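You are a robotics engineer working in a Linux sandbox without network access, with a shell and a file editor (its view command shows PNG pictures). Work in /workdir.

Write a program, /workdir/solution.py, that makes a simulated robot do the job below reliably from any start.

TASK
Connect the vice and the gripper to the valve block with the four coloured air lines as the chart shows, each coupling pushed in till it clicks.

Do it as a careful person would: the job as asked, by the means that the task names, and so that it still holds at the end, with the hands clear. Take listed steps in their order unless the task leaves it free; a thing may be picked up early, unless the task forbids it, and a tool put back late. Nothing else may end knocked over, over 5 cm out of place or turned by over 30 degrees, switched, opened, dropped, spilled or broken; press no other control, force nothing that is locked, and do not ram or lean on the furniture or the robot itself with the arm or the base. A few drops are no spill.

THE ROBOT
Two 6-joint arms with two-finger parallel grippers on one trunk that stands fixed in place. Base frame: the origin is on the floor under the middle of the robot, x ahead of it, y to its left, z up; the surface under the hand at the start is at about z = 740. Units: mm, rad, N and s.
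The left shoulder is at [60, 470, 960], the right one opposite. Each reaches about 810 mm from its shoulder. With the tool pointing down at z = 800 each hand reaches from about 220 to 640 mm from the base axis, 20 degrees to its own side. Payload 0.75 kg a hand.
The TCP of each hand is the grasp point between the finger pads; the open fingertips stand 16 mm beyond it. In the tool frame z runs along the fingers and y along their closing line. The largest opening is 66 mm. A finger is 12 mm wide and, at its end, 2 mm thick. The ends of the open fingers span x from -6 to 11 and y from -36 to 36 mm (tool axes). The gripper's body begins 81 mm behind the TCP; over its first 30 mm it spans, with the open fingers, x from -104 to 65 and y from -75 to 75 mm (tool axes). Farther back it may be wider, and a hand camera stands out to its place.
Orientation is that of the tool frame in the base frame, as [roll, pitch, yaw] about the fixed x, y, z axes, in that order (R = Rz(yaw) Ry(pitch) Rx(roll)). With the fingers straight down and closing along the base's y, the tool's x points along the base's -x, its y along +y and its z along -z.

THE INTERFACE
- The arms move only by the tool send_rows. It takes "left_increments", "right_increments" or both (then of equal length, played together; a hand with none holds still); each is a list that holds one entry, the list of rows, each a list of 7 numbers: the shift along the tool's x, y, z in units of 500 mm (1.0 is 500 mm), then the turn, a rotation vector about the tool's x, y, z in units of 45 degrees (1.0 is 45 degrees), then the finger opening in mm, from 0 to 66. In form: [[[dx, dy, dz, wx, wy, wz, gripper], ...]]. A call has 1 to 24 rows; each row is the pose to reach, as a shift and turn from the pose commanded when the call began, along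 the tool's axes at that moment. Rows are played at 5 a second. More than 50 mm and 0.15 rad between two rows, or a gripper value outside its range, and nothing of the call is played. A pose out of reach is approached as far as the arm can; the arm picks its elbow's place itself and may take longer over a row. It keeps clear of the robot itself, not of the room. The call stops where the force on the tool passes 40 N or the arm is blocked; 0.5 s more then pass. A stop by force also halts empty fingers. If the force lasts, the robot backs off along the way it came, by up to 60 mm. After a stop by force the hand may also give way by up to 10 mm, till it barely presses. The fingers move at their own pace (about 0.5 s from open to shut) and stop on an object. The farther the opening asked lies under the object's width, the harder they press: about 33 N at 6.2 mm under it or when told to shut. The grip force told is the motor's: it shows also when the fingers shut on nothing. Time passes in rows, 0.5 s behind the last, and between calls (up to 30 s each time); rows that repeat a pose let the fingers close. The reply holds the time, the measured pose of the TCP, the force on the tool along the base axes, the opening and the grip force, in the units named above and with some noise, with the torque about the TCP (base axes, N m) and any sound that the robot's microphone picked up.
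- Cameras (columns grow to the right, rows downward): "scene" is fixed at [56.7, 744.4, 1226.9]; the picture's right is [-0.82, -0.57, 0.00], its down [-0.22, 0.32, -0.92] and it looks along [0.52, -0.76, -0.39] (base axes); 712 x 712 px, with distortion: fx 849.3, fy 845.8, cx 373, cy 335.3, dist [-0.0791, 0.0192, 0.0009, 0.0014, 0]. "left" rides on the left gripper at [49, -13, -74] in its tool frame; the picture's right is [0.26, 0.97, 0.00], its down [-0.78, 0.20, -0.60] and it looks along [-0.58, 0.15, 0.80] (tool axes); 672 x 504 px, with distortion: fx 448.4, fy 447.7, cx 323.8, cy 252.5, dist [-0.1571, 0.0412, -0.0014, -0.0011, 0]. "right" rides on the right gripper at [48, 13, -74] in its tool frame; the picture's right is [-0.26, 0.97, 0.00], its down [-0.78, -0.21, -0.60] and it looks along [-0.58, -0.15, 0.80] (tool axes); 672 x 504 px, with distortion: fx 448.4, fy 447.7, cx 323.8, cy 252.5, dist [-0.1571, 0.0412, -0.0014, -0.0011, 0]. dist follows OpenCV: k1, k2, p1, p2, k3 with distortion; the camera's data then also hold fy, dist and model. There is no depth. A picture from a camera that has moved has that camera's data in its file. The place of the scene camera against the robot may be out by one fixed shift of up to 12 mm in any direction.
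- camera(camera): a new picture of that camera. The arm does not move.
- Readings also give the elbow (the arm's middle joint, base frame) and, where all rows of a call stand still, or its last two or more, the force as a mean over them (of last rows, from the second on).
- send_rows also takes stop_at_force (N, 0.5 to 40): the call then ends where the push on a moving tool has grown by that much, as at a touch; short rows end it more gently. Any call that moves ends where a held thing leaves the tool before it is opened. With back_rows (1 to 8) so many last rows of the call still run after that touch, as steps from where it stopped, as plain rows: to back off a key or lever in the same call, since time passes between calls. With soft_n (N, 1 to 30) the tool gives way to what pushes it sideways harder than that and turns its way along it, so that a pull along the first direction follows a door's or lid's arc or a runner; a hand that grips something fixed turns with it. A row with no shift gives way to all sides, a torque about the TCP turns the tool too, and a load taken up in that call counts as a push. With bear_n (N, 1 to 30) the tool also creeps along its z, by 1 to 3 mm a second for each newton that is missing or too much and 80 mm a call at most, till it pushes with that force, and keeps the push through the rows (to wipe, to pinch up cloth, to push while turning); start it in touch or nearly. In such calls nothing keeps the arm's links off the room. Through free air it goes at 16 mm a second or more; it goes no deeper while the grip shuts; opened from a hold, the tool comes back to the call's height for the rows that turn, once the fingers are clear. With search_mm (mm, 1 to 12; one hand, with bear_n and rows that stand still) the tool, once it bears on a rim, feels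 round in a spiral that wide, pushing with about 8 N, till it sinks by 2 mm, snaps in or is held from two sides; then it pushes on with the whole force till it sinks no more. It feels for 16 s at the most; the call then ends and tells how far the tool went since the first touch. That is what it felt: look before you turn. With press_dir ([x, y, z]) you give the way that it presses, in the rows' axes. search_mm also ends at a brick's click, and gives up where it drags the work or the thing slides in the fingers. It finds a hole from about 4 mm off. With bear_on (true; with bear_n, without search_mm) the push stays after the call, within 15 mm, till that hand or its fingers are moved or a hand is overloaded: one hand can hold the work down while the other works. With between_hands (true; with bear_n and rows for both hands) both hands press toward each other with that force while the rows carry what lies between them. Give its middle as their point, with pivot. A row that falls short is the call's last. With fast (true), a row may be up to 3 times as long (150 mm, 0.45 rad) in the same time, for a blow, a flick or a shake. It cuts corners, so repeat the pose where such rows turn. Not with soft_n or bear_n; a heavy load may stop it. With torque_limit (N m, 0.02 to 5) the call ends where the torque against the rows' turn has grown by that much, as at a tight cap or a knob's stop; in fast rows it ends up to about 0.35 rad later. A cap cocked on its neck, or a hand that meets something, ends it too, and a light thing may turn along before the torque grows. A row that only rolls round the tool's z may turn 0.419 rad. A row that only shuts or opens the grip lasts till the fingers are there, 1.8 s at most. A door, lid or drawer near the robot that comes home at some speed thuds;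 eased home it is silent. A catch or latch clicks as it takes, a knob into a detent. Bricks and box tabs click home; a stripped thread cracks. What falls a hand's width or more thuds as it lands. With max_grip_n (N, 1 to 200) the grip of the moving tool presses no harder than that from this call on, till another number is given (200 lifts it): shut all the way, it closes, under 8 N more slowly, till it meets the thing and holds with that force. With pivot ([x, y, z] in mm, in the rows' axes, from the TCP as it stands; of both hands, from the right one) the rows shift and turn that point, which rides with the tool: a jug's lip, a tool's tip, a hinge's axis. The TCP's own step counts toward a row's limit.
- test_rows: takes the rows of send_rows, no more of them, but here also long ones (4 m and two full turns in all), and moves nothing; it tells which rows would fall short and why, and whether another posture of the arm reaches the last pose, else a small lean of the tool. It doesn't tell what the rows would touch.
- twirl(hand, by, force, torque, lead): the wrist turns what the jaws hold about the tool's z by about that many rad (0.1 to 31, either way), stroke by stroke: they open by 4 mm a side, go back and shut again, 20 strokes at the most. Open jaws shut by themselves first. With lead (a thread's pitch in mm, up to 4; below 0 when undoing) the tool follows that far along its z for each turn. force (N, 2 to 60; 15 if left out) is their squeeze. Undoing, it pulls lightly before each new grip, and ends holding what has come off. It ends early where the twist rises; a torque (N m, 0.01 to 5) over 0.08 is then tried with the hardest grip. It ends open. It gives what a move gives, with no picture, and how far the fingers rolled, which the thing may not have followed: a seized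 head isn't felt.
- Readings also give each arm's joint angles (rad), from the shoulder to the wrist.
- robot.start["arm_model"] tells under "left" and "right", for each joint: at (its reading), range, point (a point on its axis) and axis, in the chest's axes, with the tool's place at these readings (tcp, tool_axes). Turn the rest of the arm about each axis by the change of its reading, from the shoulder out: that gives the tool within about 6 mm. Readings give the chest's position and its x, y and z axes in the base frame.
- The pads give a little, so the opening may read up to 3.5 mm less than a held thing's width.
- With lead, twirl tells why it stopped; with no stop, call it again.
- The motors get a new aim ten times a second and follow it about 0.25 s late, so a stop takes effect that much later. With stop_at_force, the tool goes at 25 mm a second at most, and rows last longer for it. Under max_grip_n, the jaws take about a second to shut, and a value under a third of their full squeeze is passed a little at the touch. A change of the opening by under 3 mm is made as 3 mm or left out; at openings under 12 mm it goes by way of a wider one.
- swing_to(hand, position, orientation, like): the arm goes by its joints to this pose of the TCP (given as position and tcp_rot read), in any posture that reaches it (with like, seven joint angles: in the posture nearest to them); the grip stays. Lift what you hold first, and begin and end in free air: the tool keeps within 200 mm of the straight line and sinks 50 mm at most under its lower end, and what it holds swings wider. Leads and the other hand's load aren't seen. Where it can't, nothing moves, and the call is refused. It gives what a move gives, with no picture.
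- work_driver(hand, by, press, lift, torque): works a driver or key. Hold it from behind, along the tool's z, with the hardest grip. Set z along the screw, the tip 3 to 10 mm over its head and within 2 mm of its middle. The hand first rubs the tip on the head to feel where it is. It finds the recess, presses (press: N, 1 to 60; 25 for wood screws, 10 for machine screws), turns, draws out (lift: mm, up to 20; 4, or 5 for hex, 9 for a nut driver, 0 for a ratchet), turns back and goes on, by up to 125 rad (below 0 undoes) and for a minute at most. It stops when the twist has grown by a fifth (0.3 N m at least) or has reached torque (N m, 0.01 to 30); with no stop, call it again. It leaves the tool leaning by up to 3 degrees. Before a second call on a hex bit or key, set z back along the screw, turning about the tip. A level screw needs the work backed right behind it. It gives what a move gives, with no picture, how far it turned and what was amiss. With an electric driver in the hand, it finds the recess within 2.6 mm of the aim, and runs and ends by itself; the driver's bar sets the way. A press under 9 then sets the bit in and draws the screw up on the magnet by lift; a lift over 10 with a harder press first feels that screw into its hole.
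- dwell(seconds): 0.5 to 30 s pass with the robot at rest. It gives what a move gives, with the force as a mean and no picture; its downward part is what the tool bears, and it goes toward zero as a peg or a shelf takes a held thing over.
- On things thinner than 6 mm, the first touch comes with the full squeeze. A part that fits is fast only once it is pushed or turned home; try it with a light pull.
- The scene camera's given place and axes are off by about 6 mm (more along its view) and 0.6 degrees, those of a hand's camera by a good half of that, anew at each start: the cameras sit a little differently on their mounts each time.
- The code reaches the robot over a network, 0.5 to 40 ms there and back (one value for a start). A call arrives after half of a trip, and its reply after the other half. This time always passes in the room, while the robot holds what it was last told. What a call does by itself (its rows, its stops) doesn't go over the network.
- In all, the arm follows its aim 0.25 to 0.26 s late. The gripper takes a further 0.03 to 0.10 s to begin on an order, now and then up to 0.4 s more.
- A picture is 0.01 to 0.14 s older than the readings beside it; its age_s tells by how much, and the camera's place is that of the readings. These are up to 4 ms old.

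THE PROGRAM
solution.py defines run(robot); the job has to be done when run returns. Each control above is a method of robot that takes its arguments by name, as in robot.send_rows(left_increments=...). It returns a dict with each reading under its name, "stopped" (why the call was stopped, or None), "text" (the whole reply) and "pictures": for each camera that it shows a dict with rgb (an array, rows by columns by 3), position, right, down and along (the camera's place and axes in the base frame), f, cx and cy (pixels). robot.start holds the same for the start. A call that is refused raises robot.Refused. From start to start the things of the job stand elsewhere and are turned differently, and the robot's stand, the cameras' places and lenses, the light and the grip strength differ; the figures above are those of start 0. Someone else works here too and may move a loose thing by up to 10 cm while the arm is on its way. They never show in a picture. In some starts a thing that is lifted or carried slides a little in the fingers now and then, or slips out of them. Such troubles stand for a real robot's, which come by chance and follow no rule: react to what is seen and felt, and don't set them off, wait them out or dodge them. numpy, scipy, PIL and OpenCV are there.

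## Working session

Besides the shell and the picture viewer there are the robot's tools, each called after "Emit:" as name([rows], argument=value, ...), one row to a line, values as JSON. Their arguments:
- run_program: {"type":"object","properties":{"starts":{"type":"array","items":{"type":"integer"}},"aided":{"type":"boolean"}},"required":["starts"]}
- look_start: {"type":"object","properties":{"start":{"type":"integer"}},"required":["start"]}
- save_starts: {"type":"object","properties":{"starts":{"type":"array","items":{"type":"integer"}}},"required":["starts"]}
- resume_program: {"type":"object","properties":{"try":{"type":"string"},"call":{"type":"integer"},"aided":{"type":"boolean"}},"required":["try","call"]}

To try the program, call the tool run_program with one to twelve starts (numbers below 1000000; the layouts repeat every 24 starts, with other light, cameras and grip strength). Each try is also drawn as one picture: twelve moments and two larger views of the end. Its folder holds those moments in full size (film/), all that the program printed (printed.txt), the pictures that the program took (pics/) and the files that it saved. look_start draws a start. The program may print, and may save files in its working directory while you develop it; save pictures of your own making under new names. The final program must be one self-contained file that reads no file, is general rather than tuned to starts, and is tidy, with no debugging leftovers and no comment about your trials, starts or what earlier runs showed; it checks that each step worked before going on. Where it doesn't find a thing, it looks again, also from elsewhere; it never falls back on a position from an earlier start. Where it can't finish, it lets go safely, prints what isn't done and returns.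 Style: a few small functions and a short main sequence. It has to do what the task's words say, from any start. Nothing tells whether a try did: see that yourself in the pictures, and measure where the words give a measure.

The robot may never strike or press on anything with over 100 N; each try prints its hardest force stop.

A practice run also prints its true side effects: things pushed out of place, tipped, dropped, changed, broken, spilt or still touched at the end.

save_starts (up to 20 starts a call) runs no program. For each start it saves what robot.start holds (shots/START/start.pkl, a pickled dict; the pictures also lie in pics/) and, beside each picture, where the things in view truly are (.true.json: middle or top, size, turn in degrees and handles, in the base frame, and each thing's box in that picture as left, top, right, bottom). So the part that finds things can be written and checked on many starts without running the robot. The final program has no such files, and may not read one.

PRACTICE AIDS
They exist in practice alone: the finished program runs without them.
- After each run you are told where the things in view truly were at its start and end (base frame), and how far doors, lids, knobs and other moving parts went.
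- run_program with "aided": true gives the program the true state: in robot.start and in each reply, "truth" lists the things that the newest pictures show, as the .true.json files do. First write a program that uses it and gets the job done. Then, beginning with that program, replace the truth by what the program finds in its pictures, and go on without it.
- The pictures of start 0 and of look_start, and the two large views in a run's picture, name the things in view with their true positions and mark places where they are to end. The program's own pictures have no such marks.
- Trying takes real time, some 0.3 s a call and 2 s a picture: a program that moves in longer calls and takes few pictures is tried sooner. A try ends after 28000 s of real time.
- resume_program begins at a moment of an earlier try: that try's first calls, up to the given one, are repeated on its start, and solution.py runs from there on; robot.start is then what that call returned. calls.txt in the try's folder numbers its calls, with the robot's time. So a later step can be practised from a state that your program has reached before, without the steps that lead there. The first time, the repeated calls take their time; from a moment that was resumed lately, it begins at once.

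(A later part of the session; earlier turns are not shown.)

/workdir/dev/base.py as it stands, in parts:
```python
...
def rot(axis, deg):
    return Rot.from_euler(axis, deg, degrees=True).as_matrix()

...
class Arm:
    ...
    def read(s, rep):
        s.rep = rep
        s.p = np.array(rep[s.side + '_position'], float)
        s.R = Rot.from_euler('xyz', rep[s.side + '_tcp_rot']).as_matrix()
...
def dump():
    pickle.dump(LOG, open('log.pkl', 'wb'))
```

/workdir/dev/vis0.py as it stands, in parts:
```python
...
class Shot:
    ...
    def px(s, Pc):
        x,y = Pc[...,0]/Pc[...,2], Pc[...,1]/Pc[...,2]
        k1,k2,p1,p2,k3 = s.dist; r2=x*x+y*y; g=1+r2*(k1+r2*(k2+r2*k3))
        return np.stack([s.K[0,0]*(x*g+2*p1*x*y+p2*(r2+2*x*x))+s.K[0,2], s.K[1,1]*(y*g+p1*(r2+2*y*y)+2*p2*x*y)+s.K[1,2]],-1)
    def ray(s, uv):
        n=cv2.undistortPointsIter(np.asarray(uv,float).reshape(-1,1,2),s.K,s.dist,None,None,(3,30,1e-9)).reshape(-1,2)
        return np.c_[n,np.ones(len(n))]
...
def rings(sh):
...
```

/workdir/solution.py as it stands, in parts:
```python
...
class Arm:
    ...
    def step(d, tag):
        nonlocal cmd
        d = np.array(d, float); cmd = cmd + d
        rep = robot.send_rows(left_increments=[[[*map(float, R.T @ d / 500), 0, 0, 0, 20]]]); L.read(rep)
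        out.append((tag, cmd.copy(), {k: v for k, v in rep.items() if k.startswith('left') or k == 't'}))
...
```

View /workdir/v/a.png

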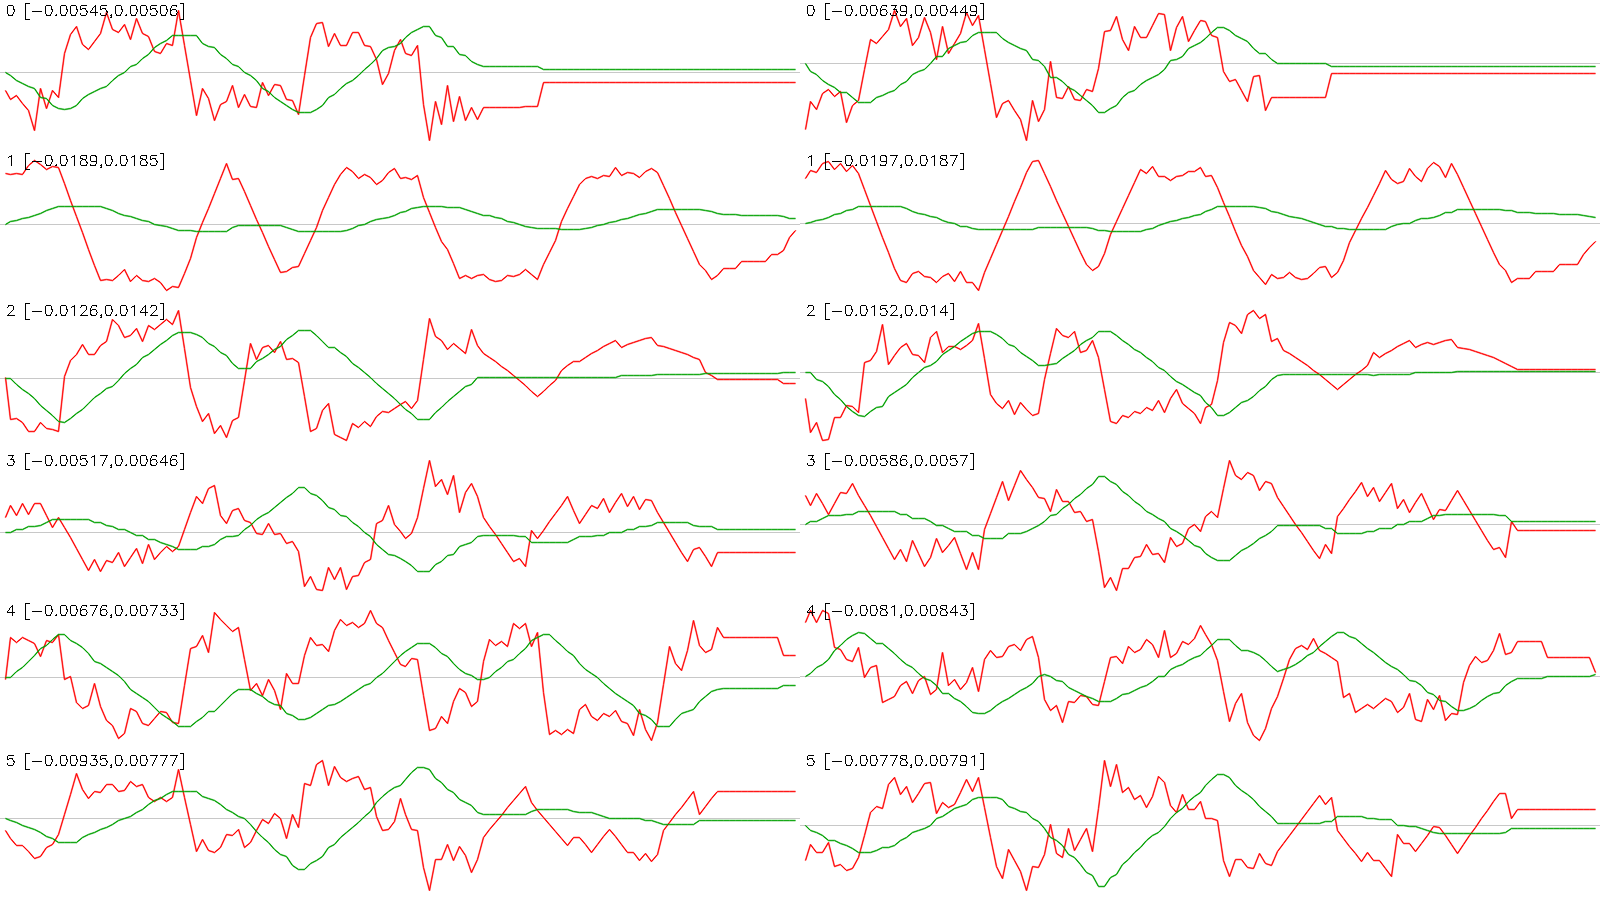

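```bash
cd /workdir; cat >> dev/t2.py <<'EOF'
idx=[0,1,2,4,5,6,8,9,10,11,12,13,14]
poses={i:(sh,sh.p+d[:3],Rot.from_rotvec(d[3:]).as_matrix()@sh.R) for i,sh,d in zip(idx,shots,cams)}
pickle.dump(poses,open('dev/poses.pkl','wb'))
EOF
python3 dev/t2.py >/dev/null; cat > dev/t6.py <<'EOF'
import sys; sys.path.insert(0,'dev')
from vis0 import *
poses=pickle.load(open('dev/poses.pkl','rb'))
ims=[]
for i,yc in [(13,205),(10,0),(6,-180),(14,205),(4,0),(0,-180)]:
    sh,p,R=poses[i]
    Y,Z=np.meshgrid(yc+np.arange(100,-100,-1/3),np.arange(890,725,-1/3))
    uv=sh.px((np.stack([Y*0+551,Y,Z],-1)-p)@R).astype(np.float32)
    im=cv2.remap(sh.rgb[...,::-1].copy(),uv[...,0],uv[...,1],cv2.INTER_LINEAR); im=(255*(im/255)**0.7).astype(np.uint8)
    for z in range(740,890,20): r=int((890-z)*3); cv2.line(im,(0,r),(25,r),(0,255,255)); cv2.putText(im,str(z),(26,r+4),0,0.4,(0,255,255))
    for y in range(-80,100,20): c=int((100-y)*3); cv2.line(im,(c,470),(c,495),(0,255,255)); cv2.putText(im,str(y+yc),(c-12,466),0,0.4,(0,255,255))
    cv2.putText(im,str(np.round(p)),(200,15),0,0.5,(0,255,255))
    ims.append(im)
cv2.imwrite('v/a.png',np.vstack([np.hstack(ims[:3]),np.hstack(ims[3:])]))
EOF
python3 dev/t6.py
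```

```text
(no output)
```

View /workdir/v/a.png

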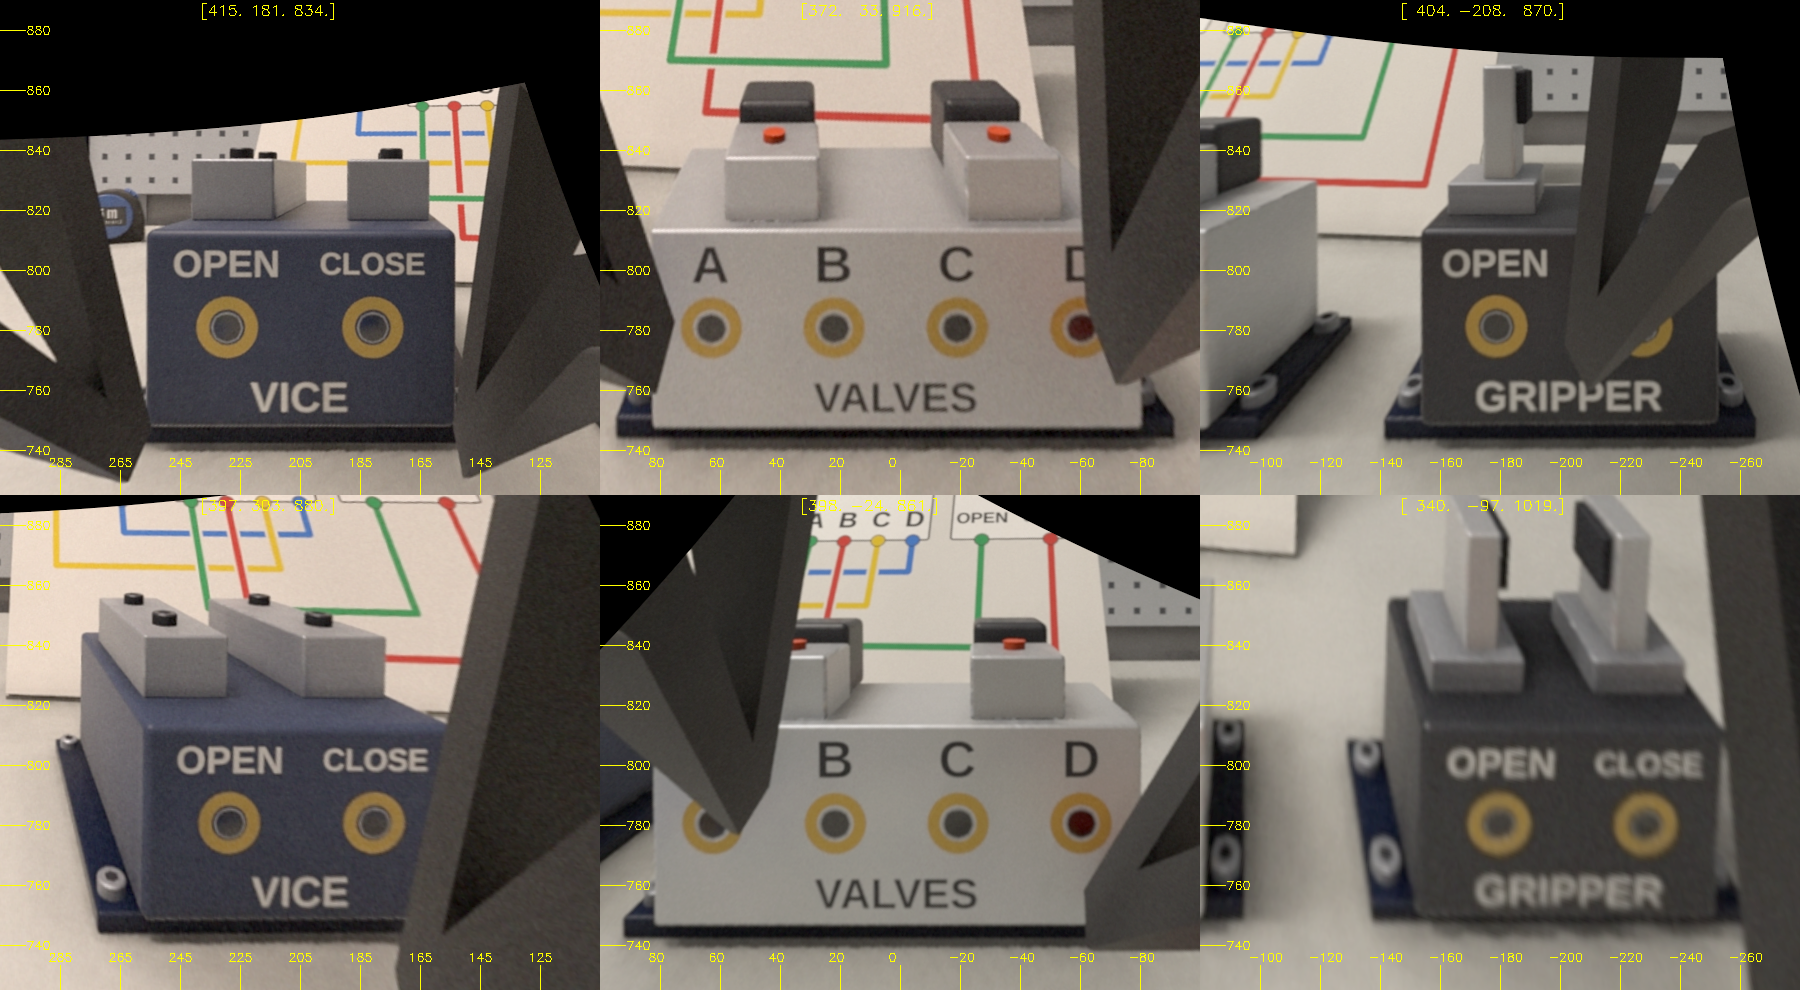

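```bash
cd /workdir; cat > dev/t7.py <<'EOF'
import sys,json; sys.path.insert(0,'dev')
from vis0 import *
for s in range(24):
  d=pickle.load(open(f'shots/{s}/start.pkl','rb'))
  line=f'{s:2d}'
  for cam in ['scene','left','right']:
    pic=dict(d['pictures'][cam]); k=3 if cam=='scene' else 2
    pic['rgb']=cv2.resize(pic['rgb'],None,fx=k,fy=k,interpolation=cv2.INTER_CUBIC)
    for key in ('f','fy'): pic[key]*=k
    for key in ('cx','cy'): pic[key]=pic[key]*k+(k-1)/2
    sh=Shot(pic); P=[]
    for c,ax,pts in rings(sh):
        v=sh.R@sh.ray(c)[0]; X=sh.p+v*(778-sh.p[2])/v[2]; size=max(ax)/pic['f']*np.linalg.norm(X-sh.p)
        if 17<size<25: P.append(X)
    P.sort(key=lambda p:-p[1])
    line+=f' {cam[0].upper()}:'+''.join(f'({p[0]:.0f},{p[1]:.0f})' for p in P)
  print(line)
EOF
python3 dev/t7.py 2>&1 | grep -v -i -e Warn -e 'o=(g'
```

```text
 0 S:(535,231)(534,183) L:(534,212) R:(534,-45)(530,-161)(529,-208)
 1 S:(553,230)(552,182)(550,65)(549,-16)(548,-56)(546,-172)(545,-219) L:(556,224)(557,174)(560,54) R:(444,103)(559,-175)(557,-223)
 2 S: L: R:(520,-10)(521,-129)(522,-179)
 3 S:(551,209)(551,160)(551,43)(550,2)(550,-38) L:(523,242)(526,195) R:(531,-21)(530,-60)(528,-174)(527,-221)
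 4 S: L: R:(520,-89)(521,-139)
 5 S:(570,209)(570,159) L:(538,235)(538,188)(538,-4) R:(538,-170)(540,-217)
 6 S: L:(558,229)(554,180)(544,63) R:(520,-185)(516,-232)
 7 S: L:(481,280) R:(497,20)(493,-92)(491,-139)
 8 S:(570,-63)(570,-114) L:(550,329)(552,280) R:(516,-89)(512,-135)
 9 S:(516,214)(516,165)(514,-199)(514,-249) L: R:(407,97)(505,-163)
10 S: L: R:(505,-69)(509,-119)
11 S: L:(575,255)(571,204) R:(527,-182)(527,-229)
12 S: L: R:
13 S: L: R:(433,-139)(433,-188)
14 S: L: R:
15 S: L:(558,247)(559,197)(559,79) R:(560,-32)(559,-72)(556,-190)(555,-239)
16 S: L:(554,189) R:(531,-70)(533,-185)(534,-233)
17 S: L:(552,236)(552,186)(554,68)(554,28) R:(556,-63)(569,-182)(575,-232)
18 S:(499,-216) L:(482,200)(488,85)(490,45) R:(479,-7)(479,-47)(480,-162)(481,-210)
19 S: L:(498,207)(494,158) R:(393,52)(496,-205)(500,-254)
20 S: L:(585,244)(580,192) R:(562,-164)(563,-213)
21 S: L: R:(506,-151)(507,-201)
22 S:(520,117)(520,69)(520,-49)(520,-89)(520,-130)(520,-170)(519,-288)(519,-336) L:(500,147)(499,98) R:
23 S:(597,203)(597,153)(597,30)(596,-12)(597,-54)(596,-96)(596,-219)(596,-269) L:(566,267)(566,215)(567,96)(567,56) R:(361,41)(537,-30)(537,-69)(535,-185)(535,-233)
```

```bash
cd /workdir; cat > dev/p1_vision.py <<'EOF'
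"""Connects the vice and the gripper to the valve block with four air lines, as the chart shows."""
import cv2
import numpy as np
from scipy import ndimage
from scipy.optimize import least_squares
from scipy.spatial.transform import Rotation

UP = np.array([0.0, 0.0, 1.0])
BENCH_Z = 740.0
HUES = {"red": 2, "yellow": 46, "green": 140, "blue": 220}

# The blocks are bolted down in one row. Row frame: x into the ports, y to the left, z up.
PORTS = ["vice OPEN", "vice CLOSE", "valve A", "valve B", "valve C", "valve D", "gripper OPEN", "gripper CLOSE"]
PORT_Y = np.array([225.0, 177.0, 60.0, 20.0, -20.0, -60.0, -177.0, -225.0])
PORT_BLOCK = [name.split()[0] for name in PORTS]
PORT_Z = BENCH_Z + 38.0
RING_RADIUS = 9.9

# Coupling frame: origin in its middle, x toward the nipple's tip.
TIP, HEX_FRONT, HEX_BACK, TAIL = 25.0, 13.0, -15.0, -25.0
LYING_Z = BENCH_Z + 7.5


def lathe(profile, sides):
    """Corner points of a solid around the x axis with the given (x, radius) profile."""
    angles = np.arange(sides) * 2 * np.pi / sides
    return np.array([[x, r * np.cos(a), r * np.sin(a)] for x, r in profile for a in angles])


NIPPLE = lathe([(HEX_FRONT, 4.0), (TIP - 3.0, 4.0), (TIP - 1.0, 3.2), (TIP, 1.6)], 16)
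HEXAGON = lathe([(HEX_BACK, 8.66), (HEX_FRONT, 8.66)], 6)
FERRULE = lathe([(TAIL, 4.2), (HEX_BACK, 6.3)], 16)


# ---------------------------------------------------------------- geometry

def unit(v):
    return v / np.linalg.norm(v, axis=-1, keepdims=True)


def ramp(values, low, high):
    return np.clip((values - low) / (high - low), 0.0, 1.0)


class Pose:
    """A rigid placement. `a @ b` chains two of them, `a @ points` places points."""

    def __init__(self, pos=(0, 0, 0), rot=None):
        self.pos = np.array(pos, float)
        self.rot = np.eye(3) if rot is None else np.array(rot, float)

    @staticmethod
    def of(pos=(0, 0, 0), heading=0.0, pitch=0.0, roll=0.0):
        return Pose(pos, Rotation.from_euler("ZYX", [heading, pitch, roll], degrees=True).as_matrix())

    def __matmul__(self, other):
        if isinstance(other, Pose):
            return Pose(self @ other.pos, self.rot @ other.rot)
        return np.asarray(other, float) @ self.rot.T + self.pos

    def inverse(self):
        return Pose(-self.pos @ self.rot, self.rot.T)

    def shifted(self, by):
        return Pose(self.pos + by, self.rot)

    def nudged(self, step):
        """Shifted (mm) and turned (rotation vector, degrees) along its own axes."""
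        return self @ Pose(step[:3], Rotation.from_rotvec(step[3:], degrees=True).as_matrix())

    def twist_to(self, other):
        """The shift (mm) and turn (rad) in base axes that lead to the other pose."""
        return np.r_[other.pos - self.pos, Rotation.from_matrix(other.rot @ self.rot.T).as_rotvec()]

    @property
    def axis(self):
        return self.rot[:, 0]

    @property
    def heading(self):
        return np.degrees(np.arctan2(self.axis[1], self.axis[0]))


def refine(pose, misfit, spread, rounds=20, loss="linear"):
    """The pose near the given one with the least misfit; spread tells how far off each freedom may be."""
    def residuals(x):
        return np.r_[misfit(pose.nudged((x - 10) * spread)), x - 10]
    spread = np.array(spread, float)
    fit = least_squares(residuals, np.full(6, 10.0), diff_step=1e-3, loss=loss, max_nfev=rounds, ftol=1e-4)
    return pose.nudged((fit.x - 10) * spread)


# ---------------------------------------------------------------- pictures

class View:
    """A hand camera's picture, freed of distortion and colour cast, with its colours told apart."""

    def __init__(self, picture):
        axes = np.array([picture["right"], picture["down"], picture["along"]], float).T
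        self.camera = Pose(picture["position"], Rotation.from_matrix(axes).as_matrix())
        lens = np.array([[picture["f"], 0, picture["cx"]], [0, picture.get("fy", picture["f"]), picture["cy"]], [0, 0, 1]])
        self.lens = lens + [[0, 0, 30], [0, 0, 20], [0, 0, 0]]
        rgb = np.asarray(picture["rgb"], np.float32)
        size = (rgb.shape[1] + 60, rgb.shape[0] + 40)
        maps = cv2.initUndistortRectifyMap(lens, np.array(picture.get("dist", [0] * 5), float), None, self.lens, size, cv2.CV_32FC1)
        self.rgb = cv2.GaussianBlur(cv2.remap(rgb / self.white(rgb), *maps, cv2.INTER_LINEAR), (0, 0), 0.7)
        self.hue, self.sat, self.val = cv2.split(cv2.cvtColor(self.rgb, cv2.COLOR_RGB2HSV))
        self.dark = (1 - ramp(self.val, 0.3, 0.45)) * (1 - ramp(self.sat * self.val, 0.06, 0.12))
        self.gold = self.tinted(43, 14)
        self.paint = {colour: self.tinted(hue, 18) for colour, hue in HUES.items()}
        self.paint["blue"] *= ramp(self.sat, 0.45, 0.6)
        yellowish = ramp(cv2.GaussianBlur(self.hue * self.gold, (0, 0), 1.2) / (cv2.GaussianBlur(self.gold, (0, 0), 1.2) + 1e-6), 42, 44.5)
        self.paint["yellow"] = self.gold * yellowish
        self.brass = self.gold * (1 - yellowish)

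    @staticmethod
    def white(rgb):
        """The colour of the light grey things, which fill most of a picture."""
        pixels = rgb[::3, ::3].reshape(-1, 3)
        top = pixels.max(1)
        grey = pixels[(np.ptp(pixels, axis=1) < 0.3 * top) & (top > 0.5 * np.percentile(top, 95))]
        if len(grey) < 100:
            return np.full(3, 160.0, np.float32)
        return (np.median(grey / grey.mean(1, keepdims=True), 0) * np.percentile(grey.mean(1), 60)).astype(np.float32)

    def tinted(self, hue, within):
        off = np.abs((self.hue - hue + 180) % 360 - 180)
        return (1 - ramp(off, within, within + 8)) * ramp(self.sat, 0.2, 0.42) * ramp(self.sat * self.val, 0.05, 0.14)

    def project(self, points):
        seen = (self.camera.inverse() @ points) @ self.lens.T
        return seen[..., :2] / np.maximum(seen[..., 2:], 1e-3)

    def rays(self, pixels):
        pixels = np.asarray(pixels, float)
        return unit(np.concatenate([pixels, np.ones_like(pixels[..., :1])], -1) @ np.linalg.inv(self.lens).T @ self.camera.rot.T)

    def on_plane(self, pixels, point, normal=UP):
        rays = self.rays(pixels)
        return self.camera.pos + rays * (((point - self.camera.pos) @ normal) / (rays @ normal))[..., None]

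    def sample(self, layer, points, outside=0.0):
        uv = self.project(points)
        return ndimage.map_coordinates(layer, [uv[..., 1], uv[..., 0]], order=1, cval=outside)


def silhouette(view, corners, pixels, blur):
    """How much of each pixel a convex solid covers."""
    uv = view.project(corners)
    hull = uv[cv2.convexHull(uv.astype(np.float32), returnPoints=False).ravel()]
    normals = unit((np.roll(hull, -1, 0) - hull) @ [[0, -1], [1, 0]] + 1e-9)
    return ramp((pixels @ normals.T - (hull * normals).sum(1)).max(1), blur / 2, -blur / 2)


def draw_coupling(view, pose, pixels, blur):
    """How much of each pixel the coloured body and the brass ends of a coupling cover."""
    body, nipple, ferrule = (silhouette(view, pose @ part, pixels, blur) for part in (HEXAGON, NIPPLE, FERRULE))
    eye = (pose.inverse() @ view.camera.pos)[0]
    near, far = (ferrule, nipple) if eye < 0 else (nipple, ferrule)
    body = body * (1 - near)
    return body, near + far * (1 - body) * (1 - near)


def fit_coupling(view, colour, pose, spread, blurs=(14, 6, 3)):
    """Lays the coupling's shape over the picture. Returns its pose and how well the two agree (0 to 1)."""
    for blur in blurs:
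        corners = view.project(pose @ np.vstack([HEXAGON, NIPPLE, FERRULE]))
        low = np.maximum(corners.min(0) - 2 * blur - 4, 0).astype(int)
        high = np.minimum(corners.max(0) + 2 * blur + 4, view.val.shape[::-1]).astype(int)
        if np.any(high - low < 8):
            return pose, 0.0
        stride = max(2, blur // 3)
        pixels = np.mgrid[low[0]:high[0]:stride, low[1]:high[1]:stride].reshape(2, -1).T
        at = (pixels[:, 1], pixels[:, 0])
        body, brass = (cv2.GaussianBlur(layer, (0, 0), blur / 4)[at] for layer in (view.paint[colour], view.brass))
        weight = (1 - 0.7 * view.dark[at]) * (view.val[at] > 0)
        apart = 0.3 if colour == "yellow" else 0.7

        def misfit(trial):
            drawn_body, drawn_brass = draw_coupling(view, trial, pixels, blur)
            on_body, on_brass = drawn_body - body, drawn_brass - brass
            return np.r_[weight * (on_body + on_brass), weight * apart * (on_body - on_brass)] * stride / blur * 2
        pose = refine(pose, misfit, spread, rounds=12)
    drawn_body, drawn_brass = draw_coupling(view, pose, pixels, blur)
    if colour == "yellow":
        body = brass = body + brass
    return pose, min((drawn * seen).sum() / (drawn.sum() + 1e-6) for drawn, seen in ((drawn_body, body), (drawn_brass, brass)))
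EOF
cat > dev/dbg.py <<'EOF'
import cv2, numpy as np
def canvas(view): return np.clip(view.rgb[...,::-1]*170,0,255).astype(np.uint8).copy()
def outline(im, view, pose, parts, k=1, col=(255,255,255)):
    for part in parts:
        uv=view.project(pose@part)*k+(k-1)/2
        h=cv2.convexHull(uv.astype(np.float32))
        cv2.polylines(im,[np.round(h*16).astype(np.int32)],True,col,1,cv2.LINE_AA,4)
def crop(view, pose, parts, size=260, k=2):
    im=cv2.resize(canvas(view),None,fx=k,fy=k,interpolation=cv2.INTER_CUBIC); outline(im,view,pose,parts,k)
    c=view.project(pose@np.array([-4.,0,0]))*k
    return cv2.getRectSubPix(im,(size*k*2//3,size*k),(float(round(c[0])),float(round(c[1]))))[::-1,::-1].copy()
def grid(ims, cols):
    ims=list(ims)
    while len(ims)%cols: ims.append(ims[0]*0)
    return np.vstack([np.hstack(ims[i:i+cols]) for i in range(0,len(ims),cols)])
EOF
cat > dev/t8.py <<'EOF'
import sys,pickle,time; sys.path.insert(0,'dev')
from p1_vision import *
import dbg
L=pickle.load(open('runs/005_start0/log.pkl','rb'))
ims=[]
for i,col,c,h in [(2,'blue',(417,100),-103),(3,'blue',(417,100),-103),(4,'blue',(417,100),-103),(5,'blue',(413,102,779),-103),(10,'blue',(465,90),-100),(12,'blue',(465,93,781),-100),(16,'green',(325,190),-115),(17,'green',(325,190),-115),(18,'green',(325,190),-115),(19,'green',(322,193,782),-115)]:
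    t=time.time(); v=View(L[i][2]['pictures']['left']); t1=time.time()
    p0=Pose.of((*c,747.5)[:3],h)
    p,q=fit_coupling(v,col,p0,[6,6,6,15,8,8])
    rel=v.camera.inverse()@p
    print(i,L[i][0],(p.pos-p0.pos).round(1),np.round(Rotation.from_matrix(p.rot).as_euler('ZYX',degrees=True),1),round(q,2),'cam',rel.pos.round(1),(rel@np.array([25.,0,0])).round(1),round(t1-t,2),round(time.time()-t1,2))
    ims.append(dbg.crop(v,p,[NIPPLE,HEXAGON,FERRULE]))
cv2.imwrite('v/a.png',dbg.grid(ims,5))
EOF
python3 dev/t8.py
```

```text
2 near [ 2.2 -3.9 -7.7] [-103.    -5.4  -14.9] 0.8 cam [  5.3 -23.2 114. ] [ -1.   -6.6 131.5] 0.06 0.35
3 down [ 2.5 -4.2 -7.8] [-103.    -5.4  -12.7] 0.79 cam [  3.5 -14.1 106.7] [ -2.9   2.5 124.3] 0.09 0.32
4 shut [ 2.5 -3.7 -6.7] [-103.7   -5.7   -4.6] 0.8 cam [  2.7 -14.5 104.7] [ -3.9   2.1 122.2] 0.07 0.32
5 lifted [ 1.6 -3.4 -6.8] [-104.5   -5.6   -6.9] 0.79 cam [  2.7 -14.6 105.4] [ -4.1   2.1 122.8] 0.04 0.31
10 down [ 0.3  0.3 -8.2] [-103.1   -7.7  -15.7] 0.84 cam [  1.4 -13.5 102.8] [ -6.2   7.5 114.2] 0.03 0.3
12 lifted [ 0.8 -0.6 -7.1] [-101.4   -8.1   -3.6] 0.84 cam [  2.8 -13.7 102. ] [ -4.3   7.5 113.2] 0.03 0.23
16 near [  0.9 -13.8 -11.1] [-117.2   -8.2    5.9] 0.59 cam [  6.8 -26.3 120.1] [ -0.2 -14.  140.7] 0.03 0.38
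17 down [  1.6 -10.6  -8.1] [-116.6   -5.5    6.2] 0.54 cam [  5.9 -16.6 110.7] [ -0.6  -5.3 132. ] 0.07 0.4
18 shut [  0.1 -11.3  -9. ] [-115.2   -6.1    6.8] 0.52 cam [  2.9 -17.3 112.1] [ -3.   -5.6 133.4] 0.03 0.25
19 lifted [ 1.8 -7.7 -5.3] [-116.7   -3.4    1.4] 0.47 cam [  3.3 -16.8 106.7] [ -3.2  -6.2 128.4] 0.03 0.37
```

View /workdir/v/a.png

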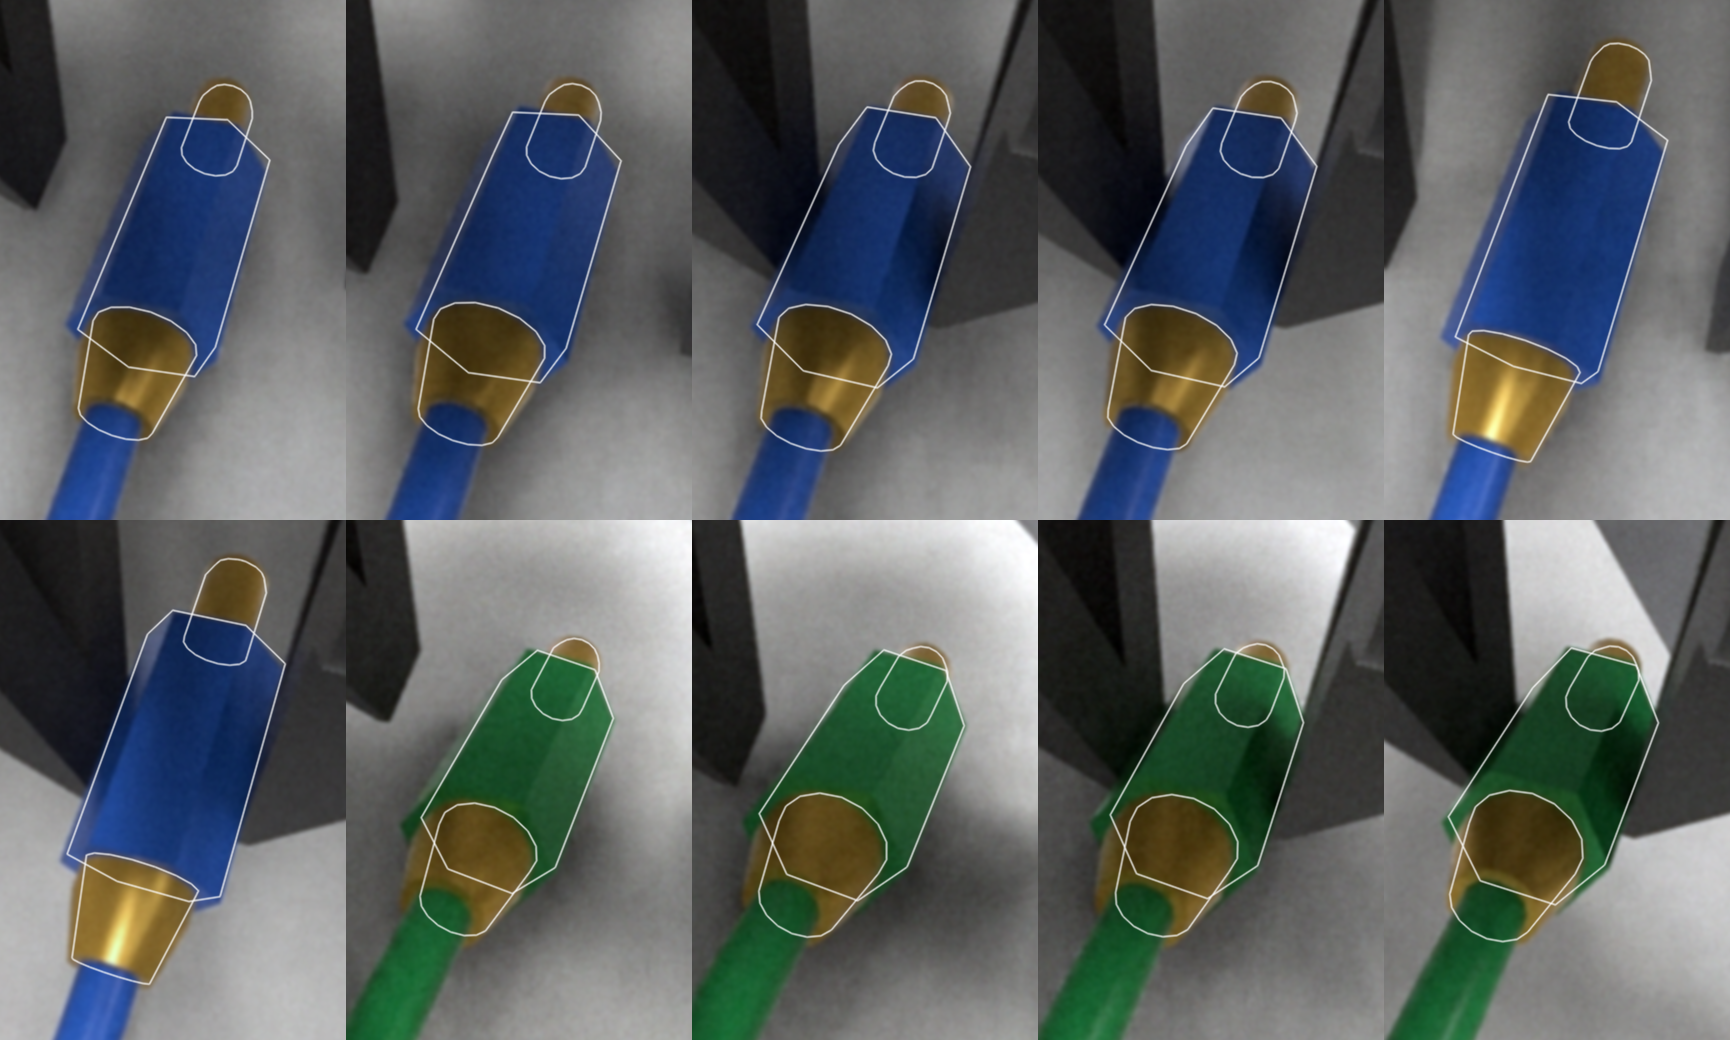

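```bash
cd /workdir; python3 - <<'EOF'
s=open('dev/p1_vision.py').read()
s=s[:s.index('def refine(pose, misfit')]
s=s.replace('''FERRULE = lathe([(TAIL, 4.2), (HEX_BACK, 6.3)], 16)
''','''FERRULE = lathe([(TAIL, 4.2), (HEX_BACK, 6.3)], 16)
STUB = lathe([(TAIL - 8, 3.0), (TAIL, 3.0)], 16)
''')
s=s.replace('''HUES = {"red": 2, "yellow": 46, "green": 140, "blue": 220}
''','''COLOURS = ("red", "yellow", "green", "blue")
HUES = {"red": 2, "yellow": 43, "green": 140, "blue": 220}
CHROMA = {"red": (1, -1, 0), "yellow": (0.25, 0.75, -1), "green": (-0.8, 1, -0.2), "blue": (-0.5, -0.5, 1)}
''')
s+='''def refine(pose, misfit, spread):
    """The pose near the given one with the least misfit; spread tells how far off each freedom may be."""
    spread = np.array(spread, float)
    fit = least_squares(lambda x: np.r_[misfit(pose.nudged(x * spread)), x], np.zeros(6), ftol=1e-5, max_nfev=30)
    return pose.nudged(fit.x * spread)


def forgiving(errors, scale):
    """Residuals in units of scale, in which outliers count for little."""
    return np.sign(errors) * np.sqrt(np.log1p((errors / scale) ** 2))


# ---------------------------------------------------------------- pictures

class View:
    """A hand camera's picture, freed of distortion and colour cast, with its colours told apart."""

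    def __init__(self, picture):
        axes = np.array([picture["right"], picture["down"], picture["along"]], float).T
        self.camera = Pose(picture["position"], Rotation.from_matrix(axes).as_matrix())
        lens = np.array([[picture["f"], 0, picture["cx"]], [0, picture.get("fy", picture["f"]), picture["cy"]], [0, 0, 1]])
        self.lens = lens + [[0, 0, 30], [0, 0, 20], [0, 0, 0]]
        rgb = np.asarray(picture["rgb"], np.float32)
        size = (rgb.shape[1] + 60, rgb.shape[0] + 40)
        maps = cv2.initUndistortRectifyMap(lens, np.array(picture.get("dist", [0] * 5), float), None, self.lens, size, cv2.CV_32FC1)
        self.rgb = cv2.GaussianBlur(cv2.remap(rgb / self.white(rgb), *maps, cv2.INTER_LINEAR), (0, 0), 0.8)
        self.hue, self.sat, self.val = cv2.split(cv2.cvtColor(self.rgb, cv2.COLOR_RGB2HSV))
        self.paint = {colour: self.tinted(hue) for colour, hue in HUES.items()}
        self.gold = self.paint["yellow"]

    @staticmethod
    def white(rgb):
        """The colour of the light grey things, which fill most of a picture."""
        pixels = rgb[::3, ::3].reshape(-1, 3)
        top = pixels.max(1)
        grey = pixels[(np.ptp(pixels, axis=1) < 0.3 * top) & (top > 0.5 * np.percentile(top, 95))]
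        if len(grey) < 100:
            return np.full(3, 160.0, np.float32)
        return (np.median(grey / grey.mean(1, keepdims=True), 0) * np.percentile(grey.mean(1), 60)).astype(np.float32)

    def tinted(self, hue):
        off = np.abs((self.hue - hue + 180) % 360 - 180)
        return ramp(off, 24, 15) * ramp(self.sat, 0.2, 0.42) * ramp(self.sat * self.val, 0.05, 0.14)

    def chroma(self, colour):
        return self.rgb @ np.array(CHROMA[colour], np.float32)

    def project(self, points):
        seen = (self.camera.inverse() @ points) @ self.lens.T
        return seen[..., :2] / np.maximum(seen[..., 2:], 1e-3)

    def rays(self, pixels):
        pixels = np.asarray(pixels, float)
        lifted = np.concatenate([pixels, np.ones_like(pixels[..., :1])], -1)
        return unit(lifted @ np.linalg.inv(self.lens).T @ self.camera.rot.T)

    def on_plane(self, pixels, point, normal=UP):
        rays = self.rays(pixels)
        return self.camera.pos + rays * (((point - self.camera.pos) @ normal) / (rays @ normal))[..., None]

    def sample(self, layer, points):
        return read_layer(layer, self.project(points))


def read_layer(layer, pixels):
    return ndimage.map_coordinates(layer, [pixels[..., 1], pixels[..., 0]], order=1)


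def find_edges(layer, pixels, normals, reach):
    """Where the layer drops most along each normal, and whether it drops enough to be an edge."""
    steps = np.arange(-reach - 2, reach + 2.1, 0.5)
    profiles = read_layer(layer, pixels[:, None] + normals[:, None] * steps[:, None])
    drops = -np.gradient(profiles, 0.5, axis=1)
    best = 4 + np.argmax((drops * np.exp(-0.5 * (steps / reach) ** 2))[:, 4:-4], axis=1)
    around = best[:, None] + np.arange(-4, 5)
    near = np.take_along_axis(drops, around, 1)
    weights = np.maximum(near - 0.5 * near[:, 4:5], 0) + 1e-9
    offsets = (weights * steps[around]).sum(1) / weights.sum(1)
    return pixels + normals * offsets[:, None], near[:, 4] > 0.012


def fit_outline(view, pose, outline, spread, reaches):
    """Pulls a model's outline onto the picture's edges. Returns the pose and the share of outline that lies on one."""
    start = pose
    spread = np.array(spread, float)
    for reach in reaches:
        pieces = [(points, normals, *find_edges(layer, view.project(pose @ points), normals, reach))
                  for layer, points, normals in outline(pose) if len(points)]
        if not pieces:
            return pose, 0.0
        points, normals, edges, found = (np.concatenate(column) for column in zip(*pieces))
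        scale = max(0.8, reach / 4)

        def errors(x):
            return ((view.project(start.nudged(x * spread) @ points) - edges) * normals).sum(1)[found]
        guess = np.zeros(6) if pose is start else guess
        guess = least_squares(lambda x: np.r_[0.5 * forgiving(errors(x), scale), x], guess, ftol=1e-5, max_nfev=25).x
        pose = start.nudged(guess * spread)
    return pose, np.sum(np.abs(errors(guess)) < 1.5) / len(points)


# ---------------------------------------------------------------- couplings

def hull_of(view, pose, corners):
    """The corners on a convex solid's outline, their pixels and the outward normals of the sides that follow them."""
    pixels = view.project(pose @ corners)
    order = cv2.convexHull(pixels.astype(np.float32), returnPoints=False).ravel()
    sides = np.roll(pixels[order], -1, 0) - pixels[order]
    return corners[order], pixels[order], unit(sides @ [[0, -1], [1, 0]] + 1e-9)


def depth_inside(hull, pixels):
    _, corners, normals = hull
    return ((corners * normals).sum(1) - pixels @ normals.T).min(1)


def coupling_outline(view, colour, pose):
    """Points on the visible outlines of a coupling's parts, with the layer that drops there."""
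    paint, brass = view.chroma(colour), view.chroma("yellow")
    parts = [(STUB, paint), (FERRULE, brass), (HEXAGON, paint), (NIPPLE, brass)]
    if (pose.inverse() @ view.camera.pos)[0] > 0:
        parts.reverse()
    hulls = [hull_of(view, pose, corners) for corners, _ in parts]
    for index, ((corners, pixels, normals), (_, layer)) in enumerate(zip(hulls, parts)):
        lengths = np.linalg.norm(np.roll(pixels, -1, 0) - pixels, axis=1)
        along = np.interp(np.arange(0, lengths.sum(), 3.0), np.r_[0, np.cumsum(lengths)], np.arange(len(lengths) + 1))
        side, share = along.astype(int), along[:, None] % 1
        points = corners[side] * (1 - share) + np.roll(corners, -1, 0)[side] * share
        seen = points[:, 0] > TAIL - 5
        for cover in hulls[:index] + (hulls[index + 1:] if colour == "yellow" else []):
            seen &= depth_inside(cover, view.project(pose @ points)) < -1.5
        yield layer, points[seen], normals[side][seen]


def fit_coupling(view, colour, pose, spread):
    """Fits the coupling's shape to the picture, however its hexagon is rolled."""
    def outline(trial):
        return coupling_outline(view, colour, trial)
    fits = [fit_outline(view, pose @ Pose.of(roll=roll), outline, spread, (10, 6, 3, 2)) for roll in (0, 30)]
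    return max(fits, key=lambda fit: fit[1])
'''
open('dev/p1_vision.py','w').write(s)
EOF
sed -i 's/\[NIPPLE,HEXAGON,FERRULE\]/[NIPPLE,HEXAGON,FERRULE,STUB]/' dev/t8.py; python3 dev/t8.py
```

```text
2 near [ 2.8 -0.9 -4.5] [-101.8   -3.    -1.2] 0.89 cam [  5.7 -22.6 109.7] [-1.00e-01 -6.60e+00  1.28e+02] 0.05 0.04
3 down [ 2.9 -1.  -4.7] [-101.8   -2.9   -0.4] 0.88 cam [  3.8 -13.7 102.2] [ -2.    2.2 120.6] 0.04 0.05
4 shut [ 2.6 -1.  -4.3] [-103.1   -3.4   -2.5] 0.73 cam [  2.8 -14.2 101.1] [ -3.6   1.7 119.3] 0.03 0.05
5 lifted [ 1.9 -0.3 -3.8] [-103.5   -3.1   -4.2] 0.77 cam [  2.8 -14.2 101.1] [ -3.4   1.7 119.3] 0.03 0.05
10 down [ 0.7  2.  -5.7] [-102.    -2.6   -3.8] 0.89 cam [  1.9 -13.4  99.8] [ -5.2   6.6 113.1] 0.03 0.05
12 lifted [ 0.9  1.2 -4.6] [-100.5   -3.2   -4.5] 0.89 cam [  3.  -13.7  99. ] [ -3.7   6.5 112.1] 0.03 0.04
16 near [ 3.  -6.  -5.6] [-116.7   -3.    53.9] 0.68 cam [  6.6 -24.6 110.4] [  0.  -14.2 132.2] 0.03 0.06
17 down [ 1.4 -6.  -3.8] [-108.5    7.9    3.2] 0.38 cam [  4.2 -14.6 104.9] [  1.9  -8.  128.9] 0.03 0.06
18 shut [ 0.1 -6.5 -4.7] [-108.3    6.7    1.7] 0.31 cam [  1.5 -15.4 106.1] [ -0.9  -8.3 129.9] 0.03 0.05
19 lifted [ 1.2 -5.3 -4.4] [-118.1   -1.1   37.6] 0.55 cam [  2.1 -17.1 104.3] [ -4.9  -7.5 126.4] 0.03 0.06
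```

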